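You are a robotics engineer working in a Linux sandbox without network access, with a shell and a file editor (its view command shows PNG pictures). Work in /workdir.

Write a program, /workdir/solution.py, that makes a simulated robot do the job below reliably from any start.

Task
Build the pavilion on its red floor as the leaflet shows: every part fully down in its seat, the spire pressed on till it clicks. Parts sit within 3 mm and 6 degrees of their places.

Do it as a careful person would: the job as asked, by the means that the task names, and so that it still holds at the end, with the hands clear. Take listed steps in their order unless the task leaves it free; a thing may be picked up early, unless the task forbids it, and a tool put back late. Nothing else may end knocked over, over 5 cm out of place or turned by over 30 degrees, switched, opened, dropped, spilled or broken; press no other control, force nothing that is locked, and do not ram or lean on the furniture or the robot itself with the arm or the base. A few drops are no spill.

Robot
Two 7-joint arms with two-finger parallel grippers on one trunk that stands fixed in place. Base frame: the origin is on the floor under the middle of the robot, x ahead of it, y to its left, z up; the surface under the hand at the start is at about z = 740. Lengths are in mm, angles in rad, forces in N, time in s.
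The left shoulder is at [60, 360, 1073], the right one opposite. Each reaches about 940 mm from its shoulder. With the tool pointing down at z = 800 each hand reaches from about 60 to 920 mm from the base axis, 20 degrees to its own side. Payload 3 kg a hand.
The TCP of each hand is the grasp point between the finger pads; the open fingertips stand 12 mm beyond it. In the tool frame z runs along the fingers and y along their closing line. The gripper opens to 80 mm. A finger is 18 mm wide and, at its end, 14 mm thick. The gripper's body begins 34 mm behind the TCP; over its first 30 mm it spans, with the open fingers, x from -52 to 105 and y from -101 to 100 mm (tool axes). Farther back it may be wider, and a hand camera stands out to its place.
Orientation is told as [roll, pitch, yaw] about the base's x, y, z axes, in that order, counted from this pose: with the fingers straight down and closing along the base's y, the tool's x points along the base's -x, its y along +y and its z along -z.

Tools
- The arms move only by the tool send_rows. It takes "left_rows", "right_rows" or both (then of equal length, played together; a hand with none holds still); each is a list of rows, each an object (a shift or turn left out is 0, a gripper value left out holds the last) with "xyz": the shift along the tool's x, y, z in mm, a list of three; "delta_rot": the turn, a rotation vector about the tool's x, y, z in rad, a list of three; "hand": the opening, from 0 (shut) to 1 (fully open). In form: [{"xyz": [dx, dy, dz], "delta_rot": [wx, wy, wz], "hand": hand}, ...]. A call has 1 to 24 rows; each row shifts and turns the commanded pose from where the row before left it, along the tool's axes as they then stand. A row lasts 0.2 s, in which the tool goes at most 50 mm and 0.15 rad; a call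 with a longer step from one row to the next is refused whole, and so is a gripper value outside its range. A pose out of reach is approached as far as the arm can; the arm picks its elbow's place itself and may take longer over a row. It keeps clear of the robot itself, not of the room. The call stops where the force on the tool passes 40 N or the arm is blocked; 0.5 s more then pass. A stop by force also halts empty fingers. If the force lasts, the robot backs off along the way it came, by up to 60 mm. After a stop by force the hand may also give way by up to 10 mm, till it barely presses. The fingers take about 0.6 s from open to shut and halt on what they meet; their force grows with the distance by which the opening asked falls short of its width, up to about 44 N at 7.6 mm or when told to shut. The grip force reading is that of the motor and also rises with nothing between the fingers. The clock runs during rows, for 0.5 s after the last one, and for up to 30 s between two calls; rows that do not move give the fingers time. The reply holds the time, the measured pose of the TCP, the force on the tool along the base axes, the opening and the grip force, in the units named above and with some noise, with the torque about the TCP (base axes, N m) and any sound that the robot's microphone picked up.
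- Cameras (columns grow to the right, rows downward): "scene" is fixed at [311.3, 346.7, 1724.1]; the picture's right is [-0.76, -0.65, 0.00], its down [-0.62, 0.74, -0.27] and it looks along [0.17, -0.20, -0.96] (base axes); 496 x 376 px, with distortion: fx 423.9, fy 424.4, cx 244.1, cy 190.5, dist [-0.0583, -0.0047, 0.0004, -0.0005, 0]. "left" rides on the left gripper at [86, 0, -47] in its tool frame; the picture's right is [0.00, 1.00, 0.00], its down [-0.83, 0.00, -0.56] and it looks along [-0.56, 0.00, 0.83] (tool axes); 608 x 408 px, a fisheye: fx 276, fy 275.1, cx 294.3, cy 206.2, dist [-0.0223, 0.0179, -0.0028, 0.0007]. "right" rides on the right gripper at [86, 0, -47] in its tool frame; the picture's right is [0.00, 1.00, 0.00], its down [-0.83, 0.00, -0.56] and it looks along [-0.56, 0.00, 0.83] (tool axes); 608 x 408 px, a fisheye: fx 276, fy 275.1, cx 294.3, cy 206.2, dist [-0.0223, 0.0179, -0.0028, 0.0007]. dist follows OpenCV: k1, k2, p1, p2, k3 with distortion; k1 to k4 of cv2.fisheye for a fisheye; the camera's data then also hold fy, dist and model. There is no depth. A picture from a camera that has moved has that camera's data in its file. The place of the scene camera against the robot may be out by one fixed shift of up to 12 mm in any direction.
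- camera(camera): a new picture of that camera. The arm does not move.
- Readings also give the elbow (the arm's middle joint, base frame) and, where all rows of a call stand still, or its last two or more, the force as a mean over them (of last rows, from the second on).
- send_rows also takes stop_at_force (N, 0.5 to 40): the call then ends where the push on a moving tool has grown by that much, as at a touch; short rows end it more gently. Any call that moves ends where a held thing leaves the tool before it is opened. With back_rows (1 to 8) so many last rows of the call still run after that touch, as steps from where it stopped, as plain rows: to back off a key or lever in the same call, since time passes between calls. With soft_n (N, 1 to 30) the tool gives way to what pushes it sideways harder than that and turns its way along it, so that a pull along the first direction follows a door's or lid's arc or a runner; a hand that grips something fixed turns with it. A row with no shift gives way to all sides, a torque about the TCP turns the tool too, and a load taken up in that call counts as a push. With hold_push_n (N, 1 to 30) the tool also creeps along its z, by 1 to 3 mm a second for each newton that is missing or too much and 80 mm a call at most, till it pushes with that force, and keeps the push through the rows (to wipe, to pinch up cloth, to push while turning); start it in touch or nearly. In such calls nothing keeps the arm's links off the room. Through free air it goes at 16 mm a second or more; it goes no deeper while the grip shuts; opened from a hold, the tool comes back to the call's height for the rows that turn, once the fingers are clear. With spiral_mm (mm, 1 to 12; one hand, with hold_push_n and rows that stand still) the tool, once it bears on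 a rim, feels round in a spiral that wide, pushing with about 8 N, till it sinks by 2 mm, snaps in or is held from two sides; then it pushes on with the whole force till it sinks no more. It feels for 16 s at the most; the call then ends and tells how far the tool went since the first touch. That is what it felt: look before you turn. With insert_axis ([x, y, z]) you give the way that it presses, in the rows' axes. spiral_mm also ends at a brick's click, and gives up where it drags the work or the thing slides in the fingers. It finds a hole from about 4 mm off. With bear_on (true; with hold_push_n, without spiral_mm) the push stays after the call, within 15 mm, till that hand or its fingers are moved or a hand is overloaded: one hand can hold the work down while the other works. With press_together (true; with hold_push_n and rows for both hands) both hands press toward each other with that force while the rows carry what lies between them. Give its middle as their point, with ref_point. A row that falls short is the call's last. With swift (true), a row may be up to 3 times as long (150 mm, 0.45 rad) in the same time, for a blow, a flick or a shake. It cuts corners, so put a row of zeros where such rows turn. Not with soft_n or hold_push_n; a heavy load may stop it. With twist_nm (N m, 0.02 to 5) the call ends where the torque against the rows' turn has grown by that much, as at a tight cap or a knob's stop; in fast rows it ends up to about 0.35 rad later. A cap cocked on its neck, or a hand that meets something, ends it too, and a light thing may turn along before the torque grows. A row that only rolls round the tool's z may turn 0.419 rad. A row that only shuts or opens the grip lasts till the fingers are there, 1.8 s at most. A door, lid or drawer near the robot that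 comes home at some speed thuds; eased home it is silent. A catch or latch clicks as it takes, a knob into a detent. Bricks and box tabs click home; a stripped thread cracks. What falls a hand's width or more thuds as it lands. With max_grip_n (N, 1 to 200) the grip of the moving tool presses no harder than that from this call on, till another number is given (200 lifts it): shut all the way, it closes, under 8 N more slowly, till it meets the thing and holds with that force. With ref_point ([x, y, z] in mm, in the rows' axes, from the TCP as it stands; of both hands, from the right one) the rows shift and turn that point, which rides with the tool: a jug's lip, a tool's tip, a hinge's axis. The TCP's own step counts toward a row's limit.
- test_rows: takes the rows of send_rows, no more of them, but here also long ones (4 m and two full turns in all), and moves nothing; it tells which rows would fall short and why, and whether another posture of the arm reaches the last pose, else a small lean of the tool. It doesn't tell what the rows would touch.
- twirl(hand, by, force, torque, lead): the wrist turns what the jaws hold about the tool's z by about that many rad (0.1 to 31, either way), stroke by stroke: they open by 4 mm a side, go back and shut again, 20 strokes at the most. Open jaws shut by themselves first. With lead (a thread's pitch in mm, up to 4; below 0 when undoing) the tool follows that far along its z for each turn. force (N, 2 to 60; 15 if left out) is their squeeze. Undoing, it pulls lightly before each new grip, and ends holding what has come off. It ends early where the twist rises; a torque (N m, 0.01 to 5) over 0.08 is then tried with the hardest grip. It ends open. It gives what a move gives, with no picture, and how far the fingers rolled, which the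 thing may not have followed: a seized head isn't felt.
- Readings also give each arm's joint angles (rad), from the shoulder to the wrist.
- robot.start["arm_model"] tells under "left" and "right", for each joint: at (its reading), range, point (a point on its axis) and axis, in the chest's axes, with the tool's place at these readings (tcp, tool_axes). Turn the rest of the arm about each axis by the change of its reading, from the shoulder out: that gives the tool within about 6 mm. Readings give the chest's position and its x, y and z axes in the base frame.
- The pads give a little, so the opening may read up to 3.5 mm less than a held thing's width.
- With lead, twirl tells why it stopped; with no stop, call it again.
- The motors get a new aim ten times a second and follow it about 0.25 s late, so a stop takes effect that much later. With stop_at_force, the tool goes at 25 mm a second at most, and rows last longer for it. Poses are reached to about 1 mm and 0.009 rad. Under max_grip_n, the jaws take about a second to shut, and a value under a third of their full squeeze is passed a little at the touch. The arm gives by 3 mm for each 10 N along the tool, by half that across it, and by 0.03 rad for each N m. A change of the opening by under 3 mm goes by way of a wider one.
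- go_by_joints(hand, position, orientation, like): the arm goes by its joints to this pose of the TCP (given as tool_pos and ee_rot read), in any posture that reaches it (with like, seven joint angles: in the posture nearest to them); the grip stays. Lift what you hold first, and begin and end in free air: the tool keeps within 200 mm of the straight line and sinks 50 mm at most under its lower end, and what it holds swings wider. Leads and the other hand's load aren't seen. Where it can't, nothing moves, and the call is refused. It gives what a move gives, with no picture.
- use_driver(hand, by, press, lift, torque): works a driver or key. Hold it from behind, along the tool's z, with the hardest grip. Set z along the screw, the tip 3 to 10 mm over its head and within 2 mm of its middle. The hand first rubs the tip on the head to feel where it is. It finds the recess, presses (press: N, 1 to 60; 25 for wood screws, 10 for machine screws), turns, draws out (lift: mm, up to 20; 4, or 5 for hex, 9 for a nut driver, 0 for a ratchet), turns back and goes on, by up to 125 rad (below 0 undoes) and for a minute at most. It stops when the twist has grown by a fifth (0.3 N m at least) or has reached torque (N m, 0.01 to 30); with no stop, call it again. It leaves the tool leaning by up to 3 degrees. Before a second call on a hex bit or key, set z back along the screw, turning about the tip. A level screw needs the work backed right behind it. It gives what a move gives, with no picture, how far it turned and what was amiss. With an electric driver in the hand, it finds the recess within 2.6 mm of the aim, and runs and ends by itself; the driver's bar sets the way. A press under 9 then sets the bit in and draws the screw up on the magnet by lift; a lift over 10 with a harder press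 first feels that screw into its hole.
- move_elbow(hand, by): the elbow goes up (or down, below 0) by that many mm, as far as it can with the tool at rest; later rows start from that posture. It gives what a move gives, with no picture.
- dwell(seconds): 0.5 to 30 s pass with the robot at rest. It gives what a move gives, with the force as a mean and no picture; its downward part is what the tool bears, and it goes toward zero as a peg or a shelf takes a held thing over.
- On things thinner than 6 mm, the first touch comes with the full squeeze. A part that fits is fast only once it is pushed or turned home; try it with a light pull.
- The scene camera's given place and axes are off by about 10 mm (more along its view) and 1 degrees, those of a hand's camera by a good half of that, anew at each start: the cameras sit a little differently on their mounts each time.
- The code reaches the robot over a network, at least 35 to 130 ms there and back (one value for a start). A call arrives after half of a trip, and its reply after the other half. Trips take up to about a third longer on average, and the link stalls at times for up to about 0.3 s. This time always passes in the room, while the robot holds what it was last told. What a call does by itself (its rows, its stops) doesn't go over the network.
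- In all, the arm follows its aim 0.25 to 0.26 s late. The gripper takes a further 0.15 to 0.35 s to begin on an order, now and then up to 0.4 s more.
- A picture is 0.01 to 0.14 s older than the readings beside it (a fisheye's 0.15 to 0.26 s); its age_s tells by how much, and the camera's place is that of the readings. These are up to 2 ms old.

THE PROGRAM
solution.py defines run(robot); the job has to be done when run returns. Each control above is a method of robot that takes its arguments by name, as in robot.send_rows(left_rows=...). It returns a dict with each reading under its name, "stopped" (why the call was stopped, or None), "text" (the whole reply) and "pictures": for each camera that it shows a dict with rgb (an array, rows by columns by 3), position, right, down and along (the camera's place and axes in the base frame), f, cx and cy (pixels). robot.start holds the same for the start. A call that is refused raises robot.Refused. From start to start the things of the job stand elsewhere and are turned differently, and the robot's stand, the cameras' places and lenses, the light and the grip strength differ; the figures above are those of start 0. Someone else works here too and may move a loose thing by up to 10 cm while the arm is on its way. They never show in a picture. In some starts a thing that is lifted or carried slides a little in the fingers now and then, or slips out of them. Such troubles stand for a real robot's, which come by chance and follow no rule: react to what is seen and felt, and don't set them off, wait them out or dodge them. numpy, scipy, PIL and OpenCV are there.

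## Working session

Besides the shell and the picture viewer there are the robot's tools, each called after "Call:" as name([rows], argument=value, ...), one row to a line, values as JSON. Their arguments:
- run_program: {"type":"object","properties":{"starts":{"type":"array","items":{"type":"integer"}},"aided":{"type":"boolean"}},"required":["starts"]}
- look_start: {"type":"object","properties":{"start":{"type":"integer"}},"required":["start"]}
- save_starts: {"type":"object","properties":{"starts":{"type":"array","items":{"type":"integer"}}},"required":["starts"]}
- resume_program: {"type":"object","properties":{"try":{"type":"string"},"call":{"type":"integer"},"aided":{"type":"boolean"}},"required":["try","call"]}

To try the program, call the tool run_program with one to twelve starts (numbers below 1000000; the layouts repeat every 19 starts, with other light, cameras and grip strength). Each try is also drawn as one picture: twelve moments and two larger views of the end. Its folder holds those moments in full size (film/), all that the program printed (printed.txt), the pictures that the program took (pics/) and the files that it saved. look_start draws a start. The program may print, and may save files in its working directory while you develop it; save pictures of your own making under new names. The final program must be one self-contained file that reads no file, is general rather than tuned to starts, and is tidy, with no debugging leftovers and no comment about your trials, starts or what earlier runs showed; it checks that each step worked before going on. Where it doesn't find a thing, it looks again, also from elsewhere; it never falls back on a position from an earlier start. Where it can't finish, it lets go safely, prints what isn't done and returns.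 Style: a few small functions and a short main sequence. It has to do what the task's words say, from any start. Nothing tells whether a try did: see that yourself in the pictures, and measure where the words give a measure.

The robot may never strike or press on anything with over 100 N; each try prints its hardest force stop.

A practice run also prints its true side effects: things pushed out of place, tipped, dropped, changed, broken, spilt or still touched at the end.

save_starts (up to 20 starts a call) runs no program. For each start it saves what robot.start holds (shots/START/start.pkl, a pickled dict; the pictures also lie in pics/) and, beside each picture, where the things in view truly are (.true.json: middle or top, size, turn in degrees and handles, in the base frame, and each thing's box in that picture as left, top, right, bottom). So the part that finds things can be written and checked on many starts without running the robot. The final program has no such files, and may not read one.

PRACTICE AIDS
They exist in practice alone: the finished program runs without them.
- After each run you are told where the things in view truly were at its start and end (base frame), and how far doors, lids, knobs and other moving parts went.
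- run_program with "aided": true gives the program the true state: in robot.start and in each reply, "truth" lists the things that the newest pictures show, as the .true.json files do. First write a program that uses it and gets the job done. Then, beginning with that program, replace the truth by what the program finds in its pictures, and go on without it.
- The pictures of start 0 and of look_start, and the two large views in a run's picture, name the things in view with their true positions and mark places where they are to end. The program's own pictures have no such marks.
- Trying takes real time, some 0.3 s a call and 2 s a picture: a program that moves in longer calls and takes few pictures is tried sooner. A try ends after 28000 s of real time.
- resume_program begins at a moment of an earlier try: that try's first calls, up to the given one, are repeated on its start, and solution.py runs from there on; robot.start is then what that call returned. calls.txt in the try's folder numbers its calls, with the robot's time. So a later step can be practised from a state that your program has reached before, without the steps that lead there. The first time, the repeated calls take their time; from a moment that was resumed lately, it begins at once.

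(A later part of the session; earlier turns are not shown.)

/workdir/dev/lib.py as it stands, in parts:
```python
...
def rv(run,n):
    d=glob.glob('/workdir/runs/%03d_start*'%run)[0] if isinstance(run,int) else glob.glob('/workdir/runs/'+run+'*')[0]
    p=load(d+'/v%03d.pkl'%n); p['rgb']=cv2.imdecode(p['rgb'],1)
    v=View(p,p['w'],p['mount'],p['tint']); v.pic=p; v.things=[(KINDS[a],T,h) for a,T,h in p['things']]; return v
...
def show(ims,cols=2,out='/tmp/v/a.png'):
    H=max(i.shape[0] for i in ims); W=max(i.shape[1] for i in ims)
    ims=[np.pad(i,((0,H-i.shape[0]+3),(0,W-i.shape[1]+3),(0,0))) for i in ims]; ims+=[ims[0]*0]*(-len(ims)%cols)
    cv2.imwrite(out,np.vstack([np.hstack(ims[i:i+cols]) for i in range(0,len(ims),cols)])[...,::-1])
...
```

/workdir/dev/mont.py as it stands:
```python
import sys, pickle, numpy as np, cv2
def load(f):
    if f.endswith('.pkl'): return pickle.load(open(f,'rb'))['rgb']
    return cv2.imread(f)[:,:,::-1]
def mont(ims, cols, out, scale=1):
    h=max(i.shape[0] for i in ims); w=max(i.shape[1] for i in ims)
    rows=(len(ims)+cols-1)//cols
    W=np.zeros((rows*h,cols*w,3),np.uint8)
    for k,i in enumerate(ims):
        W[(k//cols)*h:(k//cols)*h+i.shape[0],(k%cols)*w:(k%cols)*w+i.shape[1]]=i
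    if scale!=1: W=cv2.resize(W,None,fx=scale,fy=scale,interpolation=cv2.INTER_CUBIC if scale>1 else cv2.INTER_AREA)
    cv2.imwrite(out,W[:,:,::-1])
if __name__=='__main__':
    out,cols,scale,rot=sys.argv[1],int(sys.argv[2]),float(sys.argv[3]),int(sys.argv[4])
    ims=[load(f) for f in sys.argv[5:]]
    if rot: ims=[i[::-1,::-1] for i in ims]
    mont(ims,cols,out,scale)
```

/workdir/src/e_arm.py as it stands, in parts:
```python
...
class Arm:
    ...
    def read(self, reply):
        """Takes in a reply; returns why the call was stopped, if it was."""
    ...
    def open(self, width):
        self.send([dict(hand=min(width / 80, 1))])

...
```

```bash
cd /workdir && awk '/GRIP roof/{f++} f==1' runs/026_start63/log.txt | grep -v swing | cut -c1-150; cat > /tmp/s.py <<'EOF'
exec(open('/workdir/dev/lib.py').read())
import re
L=open('/workdir/runs/026_start63/log.txt').read(); n=int(re.findall(r'standing_fits \[(\d+)',L)[0])
show([np.ascontiguousarray(rv('026_start63',k).pic['rgb'][::-1,::-1]) for k in (n-3,n)])
EOF
python3 /tmp/s.py
```

```text
 432 GRIP roof 0.1 at [745.6 -24.6 740. ] tilt 0 h [ 0. -0. 29.] yaw,pitch [-13.  -0.   0.]
 439   v81 spot roof 0.11 d [-0.1  1.7  0.   0.   0.   1. ] [745.5 -22.9 740. ]
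 439 TROUBLE the roof is not where it was
 460 find floor True [632.2 170.1 740.0|0.0 0.0 88.1]
 460 find block True [649.1 374.9 740.0|-0.0 -0.0 -104.9]
 460 find dome True [472.3 92.5 740.0|0.0 0.0 -0.1]
 460 find spire True [586.2 -3.5 740.0|0.0 0.0 0.0]
 460   spots [[667.0, -57.0, 775.0], [732.0, -90.0, 756.0], [823.0, 48.0, 823.0], [582.0, 18.0, 914.0]]
 481    standing_fits [86, 87, 88] ('0.29', '[681.0 -75.7 740.0|0.0 0.0 -9.2]')
 481    toppled_fits [86, 87, 88]
 500    standing_fits [89, 90, 91] ('0.31', '[699.5 -101.0 740.0|0.0 0.0 -9.2]')
 500    toppled_fits [89, 90, 91] ('0.17', '[686.2 -100.0 738.5|0.7 8.9 -17.9]')
 512    standing_fits [92] ('0.11', '[829.1 52.2 740.0|0.0 0.0 54.2]')
 512    toppled_fits [92] ('0.37', '[849.4 83.8 829.2|146.3 -34.0 -81.2]')
 528    standing_fits [93, 94, 95] ('0.08', '[577.3 44.3 740.0|0.0 0.0 79.6]')
 528    toppled_fits [93, 94, 95] ('0.18', '[562.8 43.6 925.5|-8.2 80.3 -19.8]')
```

View /tmp/v/a.png

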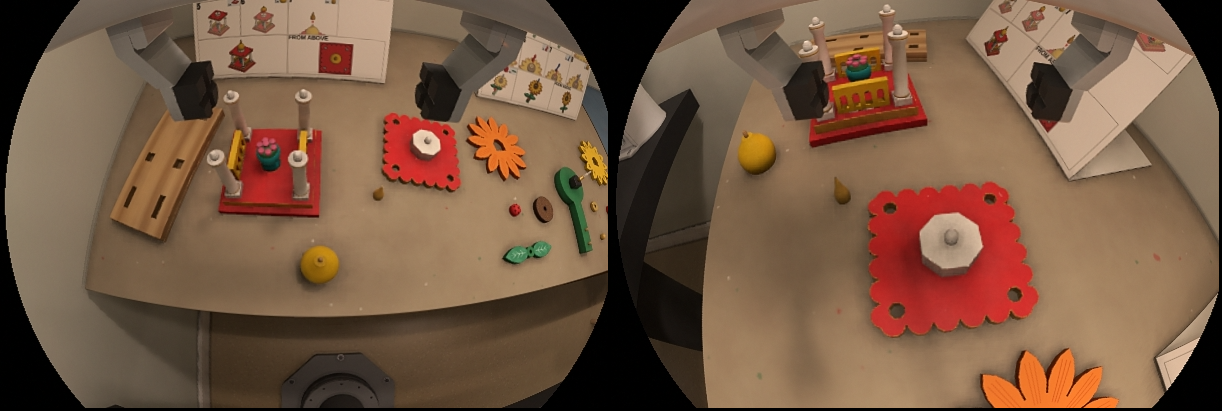

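```bash
cd /workdir && ls && wc -l src/*.py && cat src/a_geo.py src/b_shapes.py
```

```text
data
dev
pics
runs
shots
solution.py
src
start0
truth.txt
   64 src/a_geo.py
  199 src/b_shapes.py
  160 src/c_vision.py
  138 src/d_survey.py
  133 src/e_arm.py
  201 src/f_site.py
   82 src/g_seek.py
  397 src/h_job.py
   97 src/z_dev.py
 1471 total
"""Builds the wedding table pavilion with the left arm, guided by its hand camera.

Lengths are in mm, angles in rad, forces in N. A pose is a 4x4 matrix.
"""
import re
import time
from collections import namedtuple
from dataclasses import dataclass
from functools import cache
from itertools import product
from operator import itemgetter

import cv2
import numpy as np
from scipy.ndimage import gaussian_filter1d
from scipy.optimize import least_squares
from scipy.spatial import cKDTree
from scipy.spatial.transform import Rotation

# ---------------------------------------------------------------- poses


def pose(shift=(0, 0, 0), turn=(0, 0, 0)):
    T = np.eye(4)
    T[:3, :3], T[:3, 3] = Rotation.from_rotvec(turn).as_matrix(), shift
    return T


def upright(x=0., y=0., z=0., yaw=0.):
    return pose((x, y, z), (0, 0, yaw))


def carry(T, points):
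    return np.asarray(points) @ T[:3, :3].T + T[:3, 3]


def unit(v):
    return v / (np.linalg.norm(v, axis=-1, keepdims=True) + 1e-12)


def turn_of(T):
    return Rotation.from_matrix(T[:3, :3]).as_rotvec()


def yaw_of(T):
    return np.arctan2(T[1, 0], T[0, 0])


def tilt_of(T):
    return np.arccos(np.clip(T[2, 2], -1, 1))


def distance(A, B):
    return np.linalg.norm(A[:3, 3] - B[:3, 3])


def raised(T, height):
    return pose((0, 0, height)) @ T


inv = np.linalg.inv
UP = np.array([0, 0, 1])
Box = namedtuple("Box", "pose half round", defaults=[False])  # a round one is a cylinder

# ---------------------------------------------------------------- shapes

RED, YELLOW, TEAL, WHITE, BROWN, WOOD, PAPER, GOLD = range(8)


def ring(corners, radius=1., phase=0.):
    angle = (np.arange(corners) + phase) * 2 * np.pi / corners
    return radius * np.c_[np.cos(angle), np.sin(angle)]


def rectangle(half_x, half_y):
    return np.array([[1, 1], [-1, 1], [-1, -1], [1, -1]]) * [half_x, half_y]


def octagon(half_width):
    return ring(8, half_width / np.cos(np.pi / 8), .5)


class Shape:
    """Points on a thing's edges, and the convex solids that hide what lies behind it."""

    def __init__(self, spacing=2.5):
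        self.spacing, self.solids = spacing, []
        self.edges = np.zeros((0, 14))  # point, stretch, both face normals, sharpness, colour

    def edge(self, start, end, face_a, face_b, sharp, colour):
        count = max(1, round(np.linalg.norm(end - start) / self.spacing))
        points = start + np.outer((np.arange(count) + .5) / count, end - start)
        rest = np.r_[(end - start) / count, face_a, face_b, sharp, colour]
        self.edges = np.vstack([self.edges, np.c_[points, np.tile(rest, (count, 1))]])

    def rim(self, outline, colour, at):
        """The edge of a flat face in the xy plane of `at`; the face lies left of the outline."""
        points = carry(at, np.c_[outline, np.zeros(len(outline))])
        for start, end in zip(points, np.roll(points, -1, 0)):
            self.edge(start, end, at[:3, 2], unit(np.cross(end - start, at[:3, 2])), 2, colour)
        return self

    def body(self, outline, profile, colour=None, at=np.eye(4), creases=()):
        """An outline swept along z by (scale, height) pairs; with no colour it only hides."""
        rings = [carry(at, np.c_[outline * s, np.full(len(outline), z)]) for s, z in profile]
        up = np.tile(at[:3, 2], (len(outline), 1))
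        faces = [-up]
        for low, high in zip(rings, rings[1:]):
            sides = unit(np.cross(np.roll(low, -1, 0) - low, high - low))
            normals = np.vstack([sides, up[0], -up[0]])
            self.solids.append((normals, (normals * np.vstack([low, high[0], low[0]])).sum(1)))
            faces.append(sides)
        faces.append(up)
        if colour is not None:
            for k, i in product(range(len(rings)), range(len(outline))):
                self.edge(rings[k][i - 1], rings[k][i], faces[k + 1][i - 1], faces[k][i - 1],
                          k in creases, colour)
                if k:
                    self.edge(rings[k - 1][i], rings[k][i], faces[k][i - 1], faces[k][i], 0, colour)
        return self

    def box(self, half_x, half_y, low, high, colour=None, **more):
        return self.body(rectangle(half_x, half_y), [(1, low), (1, high)], colour, **more)

    def border(self, radius, height, away, colour):
        """A ring round the z axis at which a colour ends, upward (away is 1) or downward (-1)."""
        points = np.c_[ring(24, radius), np.full(24, height)]
        for start, end in zip(points, np.roll(points, -1, 0)):
            facing = unit(unit((start + end) * [1, 1, 0]) + (0, 0, .5))
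            self.edge(start, end, facing, (0, 0, away), 2, colour)
        return self

    def lathe(self, profile, colour, **more):
        return self.body(ring(20), profile, colour, **more)

    def add(self, other, at):
        edges = other.edges.copy()
        edges[:, :12] = (edges[:, :12].reshape(-1, 3) @ at[:3, :3].T).reshape(-1, 12)
        edges[:, :3] += at[:3, 3]
        self.edges = np.vstack([self.edges, edges])
        for normals, offsets in other.solids:
            normals = normals @ at[:3, :3].T
            self.solids.append((normals, offsets + normals @ at[:3, 3]))
        return self

    def hides(self, points, eye, margin):
        """Which of the points the shape, grown by margin, hides from the eye (own frame)."""
        hidden = np.zeros(len(points), bool)
        for normals, offsets in self.solids:
            slope = (eye - points) @ normals.T + 1e-9
            crossing = (offsets + margin - points @ normals.T) / slope
            enter = np.where(slope < 0, crossing, 0).max(1)
            hidden |= enter < np.where(slope > 0, crossing, 1).min(1)
        return hidden


FLOOR_TOP, PITCH = 28., 52.
CORNERS = rectangle(PITCH, PITCH)


def floor_shape():
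    shape = Shape(3).box(80, 80, 0, 13).box(70, 70, 13, FLOOR_TOP)
    top = upright(z=FLOOR_TOP)
    shape.rim(rectangle(80, 80), RED, upright(z=13)).rim(rectangle(70.2, 70.2), RED, top)
    holes = [ring(12, 16)] + [rectangle(8.4, 8.4) + c for c in CORNERS]
    for hole in holes + [rectangle(5.4, 20.4) + (x, 0) for x in (-PITCH, PITCH)]:
        shape.rim(hole[::-1], RED, top)
    return shape


def roof_shape():
    arc = np.linspace(-1.3, 1.3, 7)
    side = np.vstack([np.c_[64.3 + 10.5 * np.cos(arc), 22.5 * k + 10.5 * np.sin(arc)] for k in np.arange(-2.5, 3)])
    outline = np.vstack([side @ upright(yaw=-k * np.pi / 2)[:2, :2] for k in range(4)])
    shape = Shape(3).box(72, 72, 0, 12).rim(outline, RED, upright(z=12))
    for corner in CORNERS:
        shape.rim(octagon(6.25)[::-1] + corner, RED, upright(z=12))
    shape.body(octagon(26), [(1, 12), (1, 34.2)], WHITE, creases=(0, 1))
    return shape.lathe([(5.6, 34.2), (5.6, 41.5), (2.7, 46)], None)


def railing_shape():
    shape = Shape().box(4.5, 19.5, 0, 17).box(4.87, 34.85, 17, 56, YELLOW, creases=(1,))
    arch = np.vstack([[(-4.7, 25), (4.7, 25)], ring(12, 4.7)[:7] + (0, 39.3)])
    for face, y in product((0, np.pi), (-24, -8, 8, 24)):
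        shape.rim(arch[::-1], YELLOW, upright(yaw=face) @ pose((4.8, y, 0), np.ones(3) * 2 * np.pi / 3 ** 1.5))
    return shape


def pillar_shape():
    shape = Shape(2).box(7.4, 7.4, 1.7, 17, WHITE).box(12, 12, 17, 27, WHITE, creases=(1,))
    shape.lathe([(10.3, 27), (10.3, 31.8), (8.8, 34.8), (9.45, 56), (8.8, 76), (8.05, 99), (11, 107.1),
                 (11.5, 111.2), (11.5, 115.7)], WHITE, creases=(8,))
    shape.border(11.6, 111.3, -1, GOLD).border(11.6, 113.3, 1, GOLD)
    return shape.lathe([(5.6, 115.7), (5.6, 122.6), (2.7, 126.7)], WHITE)


def urn_shape():
    profile = [(13.4, 0), (14.75, 1.5), (15, 18.5), (8.5, 24), (13.7, 32), (17.8, 40), (18.2, 46), (17.6, 52),
               (15.8, 53.6)]
    return Shape().lathe(profile, TEAL).lathe([(15.7, 53.6), (14.5, 66), (5, 72)], None).border(16, 53.6, 1, TEAL)


def dome_shape():
    profile = [(22.6, 0), (24.3, 4), (26.2, 9), (27.4, 15), (27.3, 21), (26.1, 27), (22.9, 33), (18.5, 39),
               (12.7, 44), (7.9, 50.6)]
    return Shape().lathe(profile, YELLOW, creases=(9,)).lathe([(3, 50.6), (3, 57.5), (1.8, 60)], WHITE)


def spire_shape():
    profile = [(8.2, .5), (8.8, 3.5), (8.65, 9.5), (8.25, 12.5), (7.4, 15.5), (6.1, 18.5), (4.5, 22.5), (3.1, 28.5),
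               (1.1, 36.5)]
    return Shape(1.5).lathe(profile, BROWN)


def finger_shape(opening):
    shape = Shape().box(15, 103, -150, -36).box(33, 103, -150, -44)
    for side in (-1, 1):
        shape.box(10, 7.5, -9, 12.5, at=pose((0, side * (opening / 2 + 7), 0)))
        shape.box(12, 10, -24, 0, at=pose((0, side * (opening / 2 + 8), -6), (side * .5, 0, 0)))
        shape.box(13, 10, -45, -22, at=pose((0, side * (opening / 2 + 18), 0)))
    return shape


def block_shape():
    return Shape(5).box(65, 135, 0, 22, WOOD)


@dataclass(eq=False)
class Kind:
    name: str
    shape: Shape
    colour: int
    area: float  # of its colour, seen from above
    boxes: list  # half x, half y, bottom, top: the room that it takes
    turns: int  # equal positions in a full turn, 0 if it is round
    width: float = 0  # that has to pass between the fingers
    grip_height: float = 0
    grip_yaws: tuple = range(0, 360, 15)
    grip_pitch: float = 0  # at which it is held best
    depth: float = 15  # how far it sinks into its seat

    @property
    def height(self):
        return self.boxes[-1][3]

    @property
    def size(self):
        return max(self.height, 2 * self.boxes[0][1])


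FLOOR = Kind("floor", floor_shape(), RED, 23000, [(80, 80, 0, 13), (70, 70, 13, 28)], 2)
BLOCK = Kind("block", block_shape(), WOOD, 28000, [(65, 135, 0, 22)], 1)
URN = Kind("urn", urn_shape(), TEAL, 900, [(16, 16, 0, 56), (12, 12, 56, 72)], 0, 36, 47)
RAILING = Kind("railing", railing_shape(), YELLOW, 1500, [(5, 35, 0, 56)], 2, 10, 47, range(0, 360, 90))
PILLAR = Kind("pillar", pillar_shape(), WHITE, 1500, [(12, 12, 0, 115), (5, 5, 115, 126)], 4, 24, 98)
ROOF = Kind("roof", roof_shape(), RED, 17000, [(74, 74, 0, 12), (26, 26, 12, 46)], 4, 52, 29,
            range(0, 360, 45), depth=11)
DOME = Kind("dome", dome_shape(), YELLOW, 2500, [(25, 25, 0, 36), (14, 14, 36, 48), (3, 3, 48, 60)], 0, 54, 20,
            grip_pitch=.6, depth=12)
SPIRE = Kind("spire", spire_shape(), BROWN, 330, [(9, 9, 0, 36)], 0, 18, 11, depth=10)
```

```bash
cd /workdir && cat src/c_vision.py src/d_survey.py
```

```text
# ---------------------------------------------------------------- vision

FIT = itemgetter(1)  # of a pose with its fit
LENS = pose((85.8, 0, -46.75))
LENS[:3, :3] = unit(np.array([[0, 1, 0], [-.826, 0, -.563], [-.563, 0, .826]])).T
LIKENESS = np.array([[1, -1, 0], [-.2, 1, -.9], [-1, 1, 0], [-.6, 0, 1], [.8, .2, -1.4],
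                     [1, 0, -1], [.3, .3, .4], [.5, .5, -1.2]], np.float32)


class View:
    """A picture of the hand camera; `mount` corrects the camera's place on the hand."""

    def __init__(self, picture, opening, mount=np.eye(4), tint=(1, 1, 1)):
        axes = np.array([picture[key] for key in ("right", "down", "along")]).T
        self.given = pose(picture["position"], Rotation.from_matrix(axes).as_rotvec())
        self.tool, self.mount = self.given @ inv(LENS), mount
        self.focal = np.array([picture["f"], picture["fy"]])
        self.centre = np.array([picture["cx"], picture["cy"]])
        self.warp = np.r_[picture["dist"][3::-1], 1]
        self.rgb = picture["rgb"] / (255 * np.float32(tint))
        self.fingers = finger_shape(opening)

    @property
    def camera(self):
        return self.given @ self.mount

    def project(self, points):
        local = carry(inv(self.camera), points)
        across = np.hypot(local[..., :1], local[..., 1:2]) + 1e-9
        angle = np.arctan2(across, local[..., 2:])
        radius = np.minimum(angle, 1.5) * np.polyval(self.warp, np.minimum(angle, 1.5) ** 2)
        return self.centre + self.focal * radius * local[..., :2] / across

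    def shows(self, points, hiders=()):
        """Which points lie in the picture, hidden by neither the fingers nor the hiders."""
        pixels = self.project(points)
        shown = np.linalg.norm((pixels - self.centre) / self.focal, axis=1) < 1.03
        shown &= ((pixels > 4) & (pixels < np.array(self.rgb.shape[1::-1]) - 5)).all(1)
        for shape, T in [(self.fingers, self.tool), *hiders]:
            back = inv(T)
            shown[shown] = ~shape.hides(carry(back, points[shown]), carry(back, self.camera[:3, 3]), .8)
        return shown


def sample(image, pixels):
    pixels = pixels.astype(np.float32)
    return cv2.remap(image, pixels[..., 0], pixels[..., 1], cv2.INTER_LINEAR, borderMode=cv2.BORDER_REPLICATE)


def outline(view, shape, T, hiders):
    """A shape's visible edge points, with their outward directions in the picture, colours and weights."""
    points, tangent, face_a, face_b, (sharp, colour, *_) = (
        *np.split(shape.edges[:, :12], 4, 1), shape.edges[:, 12:].T)
    eye = carry(inv(T), view.camera[:3, 3])
    sight = unit(eye - points)
    front_a, front_b = (face_a * sight).sum(1) > .15 * (sharp == 2), (face_b * sight).sum(1) > 0
    keep = np.where(sharp == 2, front_a, (front_a != front_b) | (front_a & (sharp == 1)))
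    outward = np.where((front_a & (sharp > 0))[:, None], face_b, unit(face_a + face_b))
    keep[keep] = ~shape.hides(points[keep], eye, -.25)
    keep[keep] = view.shows(carry(T, points[keep]), hiders)
    points = points[keep]
    pixels, ahead, outside = (view.project(carry(T, points + .1 * step))
                              for step in (0, tangent[keep], outward[keep]))
    normal = unit(ahead - pixels)[:, ::-1] * [1, -1]
    normal *= np.sign(((outside - pixels) * normal).sum(1))[:, None]
    length = 10 * np.linalg.norm(ahead - pixels, axis=1)
    return points, normal, colour[keep].astype(int), np.minimum(length / 3, 1)


def nearest_edges(view, pixels, normal, colour, reach):
    """How far along each normal the nearest clear colour edge lies, and how much it counts."""
    steps = np.arange(-reach - 2, reach + 2.01, .5)
    line = pixels[:, None] + steps[:, None] * normal[:, None]
    beside = normal[:, None, ::-1] * [1, -1]
    profile = sum(sample(view.rgb, line + k * beside) for k in (-1, 0, 1)) / 3
    change = gaussian_filter1d(profile, 1.5, axis=1, order=1)
    slope = np.linalg.norm(change, axis=2) / (np.linalg.norm(profile, axis=2).mean(1, keepdims=True) + .1)
    leaving = (change * LIKENESS[colour][:, None]).sum(2) < 0
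    peak = (slope >= np.roll(slope, 1, 1)) & (slope > np.roll(slope, -1, 1)) & (abs(steps) <= reach)
    merit = peak * slope * np.where(leaving, 1, .6 * np.isin(colour, (WHITE, BROWN))[:, None])
    best = (merit * np.exp(-.7 * (steps / reach) ** 2)).argmax(1).clip(1, len(steps) - 2)
    before, top, after = (slope[np.arange(len(best)), best + k] for k in (-1, 0, 1))
    offset = steps[best] + .25 * np.clip((after - before) / (2 * top - before - after + 1e-9), -1, 1)
    return offset, merit.any(1) * np.clip(top / .015 - .3, 0, 1)


def shifted(T, frame, step):
    return frame @ pose(step[:3], step[3:6]) @ inv(frame) @ T


def search(views, shape, T, spread, frame, hiders, stages=((4, 1), (2.5, .4), (1.3, .15))):
    """The pose within `spread` of T at which the shape's outline best bounds its colours, and its score."""
    random = np.random.default_rng(0)
    for blur, share in stages:
        steps = random.uniform(-1, 1, (1000, 6)) * spread * share
        steps[0] = 0
        turns, score = Rotation.from_rotvec(steps[:, 3:]).as_matrix().swapaxes(1, 2), np.zeros(len(steps))
        for view in views:
            visible = outline(view, shape, T, hiders)
            if len(visible[0]) < 8:
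                continue
            points, normal, colour, size = (column[::1 + len(column) * len(views) // 250] for column in visible)
            pixels = view.project(carry(frame, carry(inv(frame) @ T, points) @ turns + steps[:, None, :3]))
            for c in set(colour):
                image = cv2.GaussianBlur(view.rgb @ LIKENESS[c], (0, 0), blur / 2)
                at, out = pixels[:, colour == c], blur * normal[colour == c]
                contrast = np.tanh(8 * (sample(image, at - out) - sample(image, at + out)))
                score += contrast @ size[colour == c] / size.sum()
        T = shifted(T, frame, steps[score.argmax()])
    return T, score.max()


def refine(views, shape, T, spread, frame, hiders, calibrate=False):
    """Pulls the outline onto the pictures' edges. Returns the pose and the share that matches."""
    scale = np.r_[spread, np.multiply(calibrate, [15, 15, 15, .02, .02, .02])]
    free, mount = np.flatnonzero(scale), views[0].mount

    def place(x):
        step = np.zeros(12)
        step[free] = x * scale[free]
        for view in views:
            view.mount = mount @ pose(step[6:9], step[9:])
        return shifted(T, frame, step)

    def misses(x):
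        at = place(x)
        return np.concatenate([((view.project(carry(at, points)) - goal) * normal).sum(1)
                               for view, points, goal, normal, *_ in matches])

    x = np.zeros(len(free))
    for reach in (4, 3, 2, 2):
        matches, at = [], place(x)
        for view in views:
            points, normal, colour, size = outline(view, shape, at, hiders)
            if len(points) >= 8:
                pixels = view.project(carry(at, points))
                offset, strength = nearest_edges(view, pixels, normal, colour, reach)
                matches.append((view, points, pixels + offset[:, None] * normal, normal, strength, size))
        if not matches:
            return at, 0.
        (strength, size), miss = np.hstack([match[4:] for match in matches]), misses(x)
        slopes = np.array([(misses(x + 1e-4 * e) - miss) / 1e-4 for e in np.eye(len(x))]).T
        for _ in range(5):
            weighted = slopes.T * strength * size / (1 + (miss / (.25 * reach)) ** 2)
            step = -np.linalg.solve(weighted @ slopes + np.eye(len(x)), weighted @ miss + x)
            x, miss = x + step, miss + slopes @ step
    tolerance = .6 + 110 / min(distance(view.camera, T) for view in views)  # pixels
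    return place(x), np.average(np.minimum(2 * strength, 1) * (abs(miss) < tolerance), weights=size)


def locate(view, shape, T, spread, frame=None, hiders=()):
    """The pose of a shape expected near T, and how well it fits (0 to 1).

    `spread` bounds its shifts and turns along the axes of `frame`, by default its own.
    """
    frame = T if frame is None else frame
    guesses = T, search([view], shape, T, spread, frame, hiders)[0]
    return max((refine([view], shape, guess, spread, frame, hiders) for guess in guesses), key=FIT)


# ---------------------------------------------------------------- reading the table

# Shares of red and green, with the table as grey; the last four are other things' colours.
PALETTE = {RED: (.58, .19), YELLOW: (.455, .435), TEAL: (.12, .42), WHITE: (.29, .333), BROWN: (.43, .385),
           WOOD: (.385, .355), -1: (.333, .333), -2: (.49, .34), -3: (.25, .43), -4: (.44, .24)}
CELL = 3.
TABLE = 740.  # its nominal height
SURE = .5  # the share of an outline that must match
PLAN = np.stack(np.meshgrid(np.arange(250, 1100, CELL), np.arange(-560, 800, CELL), indexing="ij"), -1)


def shares(rgb):
    return (rgb[..., :2] + .005) / (rgb.sum(-1, keepdims=True) + .015)


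def from_above(view, height):
    """The picture laid flat on a level plane, and where it shows that plane."""
    points = np.dstack([PLAN, np.full(PLAN.shape[:2], height)])
    shown = view.shows(points.reshape(-1, 3)).reshape(PLAN.shape[:2])
    return sample(view.rgb, view.project(points)), shown


def colours(rgb):
    gaps = np.linalg.norm(shares(rgb)[:, :, None] - np.array(list(PALETTE.values())), axis=-1)
    return np.where(rgb.sum(-1) > .25, np.array(list(PALETTE))[gaps.argmin(-1)], -1)


def table_tint(views, height):
    """The commonest colour in front of the robot, scaled so that the table becomes mid grey."""
    middle = (abs(PLAN - (600, 50)) < (170, 350)).all(-1)
    rgb = np.vstack([flat[shown & middle] for flat, shown in (from_above(v, height) for v in views)])
    counts = np.histogram2d(*shares(rgb).T, 200, [(0, 1)] * 2)[0]
    mode = np.unravel_index(cv2.GaussianBlur(counts, (0, 0), 1.5).argmax(), counts.shape)
    return np.median(rgb[np.linalg.norm(shares(rgb) - (np.array(mode) + .5) / 200, axis=1) < .015], 0) / .55


def blobs(view, kind, table):
    """Places on the table where a patch of the kind's colour has about the kind's size."""
    flat, shown = from_above(view, table + .45 * kind.height)
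    mask = cv2.medianBlur(((colours(flat) == kind.colour) & shown).astype(np.uint8), 3)
    if kind is BLOCK:
        mask = cv2.morphologyEx(mask, cv2.MORPH_CLOSE, np.ones((9, 9)))
    _, labels, stats, _ = cv2.connectedComponentsWithStats(mask)
    size = stats[:, 4] * CELL ** 2 / kind.area
    return [PLAN[labels == k] for k in np.flatnonzero((size > .35) & (size < 3)) if k]


def standing_guesses(kind, patch, table):
    """Upright poses that could have made a patch."""
    middle, _, degrees = cv2.minAreaRect(patch.astype(np.float32))
    if not kind.turns:
        return [upright(*patch.mean(0), table)]
    offsets = (0, -20, 20, -40, 40) if kind in (RAILING, PILLAR) else (0,)
    return [upright(*middle, table, np.radians(degrees + quarter + offset))
            for quarter in range(0, 360 // kind.turns, 90) for offset in offsets]


def candidates(views, kind, shape, table, hiders):
    """The poses at which the views show a thing of this kind, best first, each with its fit."""
    found = []
    for view in views:
        for patch in blobs(view, kind, table):
            if any(np.linalg.norm(T[:2, 3] - patch.mean(0)) < 25 and fit > SURE for T, fit in found):
                continue
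            spread = [15, 15, 0, 0, 0, .2 * (kind.turns > 0)]
            T, _ = max((locate(view, shape, guess, spread, hiders=hiders)
                        for guess in standing_guesses(kind, patch, table)), key=FIT)
            found.append(refine(views, shape, T, spread, T, hiders))
    return sorted(found, key=lambda f: -f[1])


def strongest_border(flats, measure, area, angles, length):
    """The straight border on the table across which a measure of colour rises most.

    Returns its strength and a pose at its middle whose x points across it.
    """
    total, count = 0, 0
    for flat, shown in flats:
        shown = cv2.erode(shown.astype(np.uint8), np.ones((7, 7))) * area
        total = total + shown * np.array(np.gradient(cv2.GaussianBlur(measure(flat), (0, 0), 1)))
        count = count + shown
    rise = total / np.maximum(count, 1)
    best, middle, size = (0, None), np.array(PLAN.shape[1::-1]) / 2, max(PLAN.shape)
    for angle in angles:
        turn = cv2.getRotationMatrix2D(middle, -np.degrees(angle), 1)
        turn[:, 2] += size / 2 - middle
        across = np.cos(angle) * rise[0] + np.sin(angle) * rise[1] - .05 * (count > 0)
        score = cv2.blur(cv2.warpAffine(across, turn, (size, size)), (int(length / CELL), 1))
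        if score.max() > best[0]:
            cell = cv2.invertAffineTransform(turn) @ np.r_[cv2.minMaxLoc(score)[3], 1]
            best = score.max(), upright(*(PLAN[0, 0] + CELL * cell[::-1]), 0, angle)
    return best


def fixtures(views, table):
    """Boxes for the table, the wall beyond its left edge and the leaning leaflets."""
    def bluer(rgb):
        return np.clip((1 / 3 - shares(rgb)[..., 0]) / .02, -.2, 1)

    def whiter(rgb):
        return np.clip((rgb[..., 2] - .55 * rgb[..., 0] - .27) / .12, 0, 1)

    flats = [from_above(view, table) for view in views]
    boxes = [Box(upright(z=table - 503), (2000, 2000, 500))]
    strength, edge = strongest_border(flats, bluer, PLAN[..., 1] > 430, np.pi / 2 + np.linspace(-.1, .1, 11), 450)
    if strength > .05:
        boxes.append(Box(edge @ pose((520, 0, table)), (500, 2000, 2000)))
    area = PLAN[..., 0] > 600
    for _ in range(2):
        strength, edge = strongest_border(flats, whiter, area, np.linspace(-.5, .5, 41), 420)
        if strength > .03:
            boxes.append(Box(edge @ pose((-8, 0, table), (0, .47, 0)) @ pose((40, 0, 140)), (40, 230, 165)))
            area = area & (abs(PLAN[..., 1] - edge[1, 3]) > 230)
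    return boxes


def fit_mount(views, sightings):
    """Finds the camera's true mount from views of the floor. Returns the floor's pose."""
    corners = np.c_[CORNERS, np.full(4, FLOOR_TOP)]
    first = sightings[0]

    def misses(x):
        floor = carry(upright(*x[6:]), corners)
        seen = [carry(view.given @ pose(x[:3], x[3:6]) @ inv(view.camera) @ T, corners)
                for view, T in zip(views, sightings)]
        return np.r_[np.ravel(np.array(seen) - floor), x[:3] / 10, x[3:6] * 60]

    x = least_squares(misses, np.r_[np.zeros(6), first[:3, 3], yaw_of(first)], loss="soft_l1").x
    floor = upright(*x[6:])
    if abs(floor[2, 3] - TABLE) < 4:  # so small a difference is more likely the mount's than the table's
        floor[2, 3] = TABLE
    for view in views:
        view.mount = pose(x[:3], x[3:6])
    for _ in range(3):
        floor, fit = refine(views, FLOOR.shape, floor, [20, 20, 0, 0, 0, .1], floor, (), calibrate=True)
    return floor, fit
```

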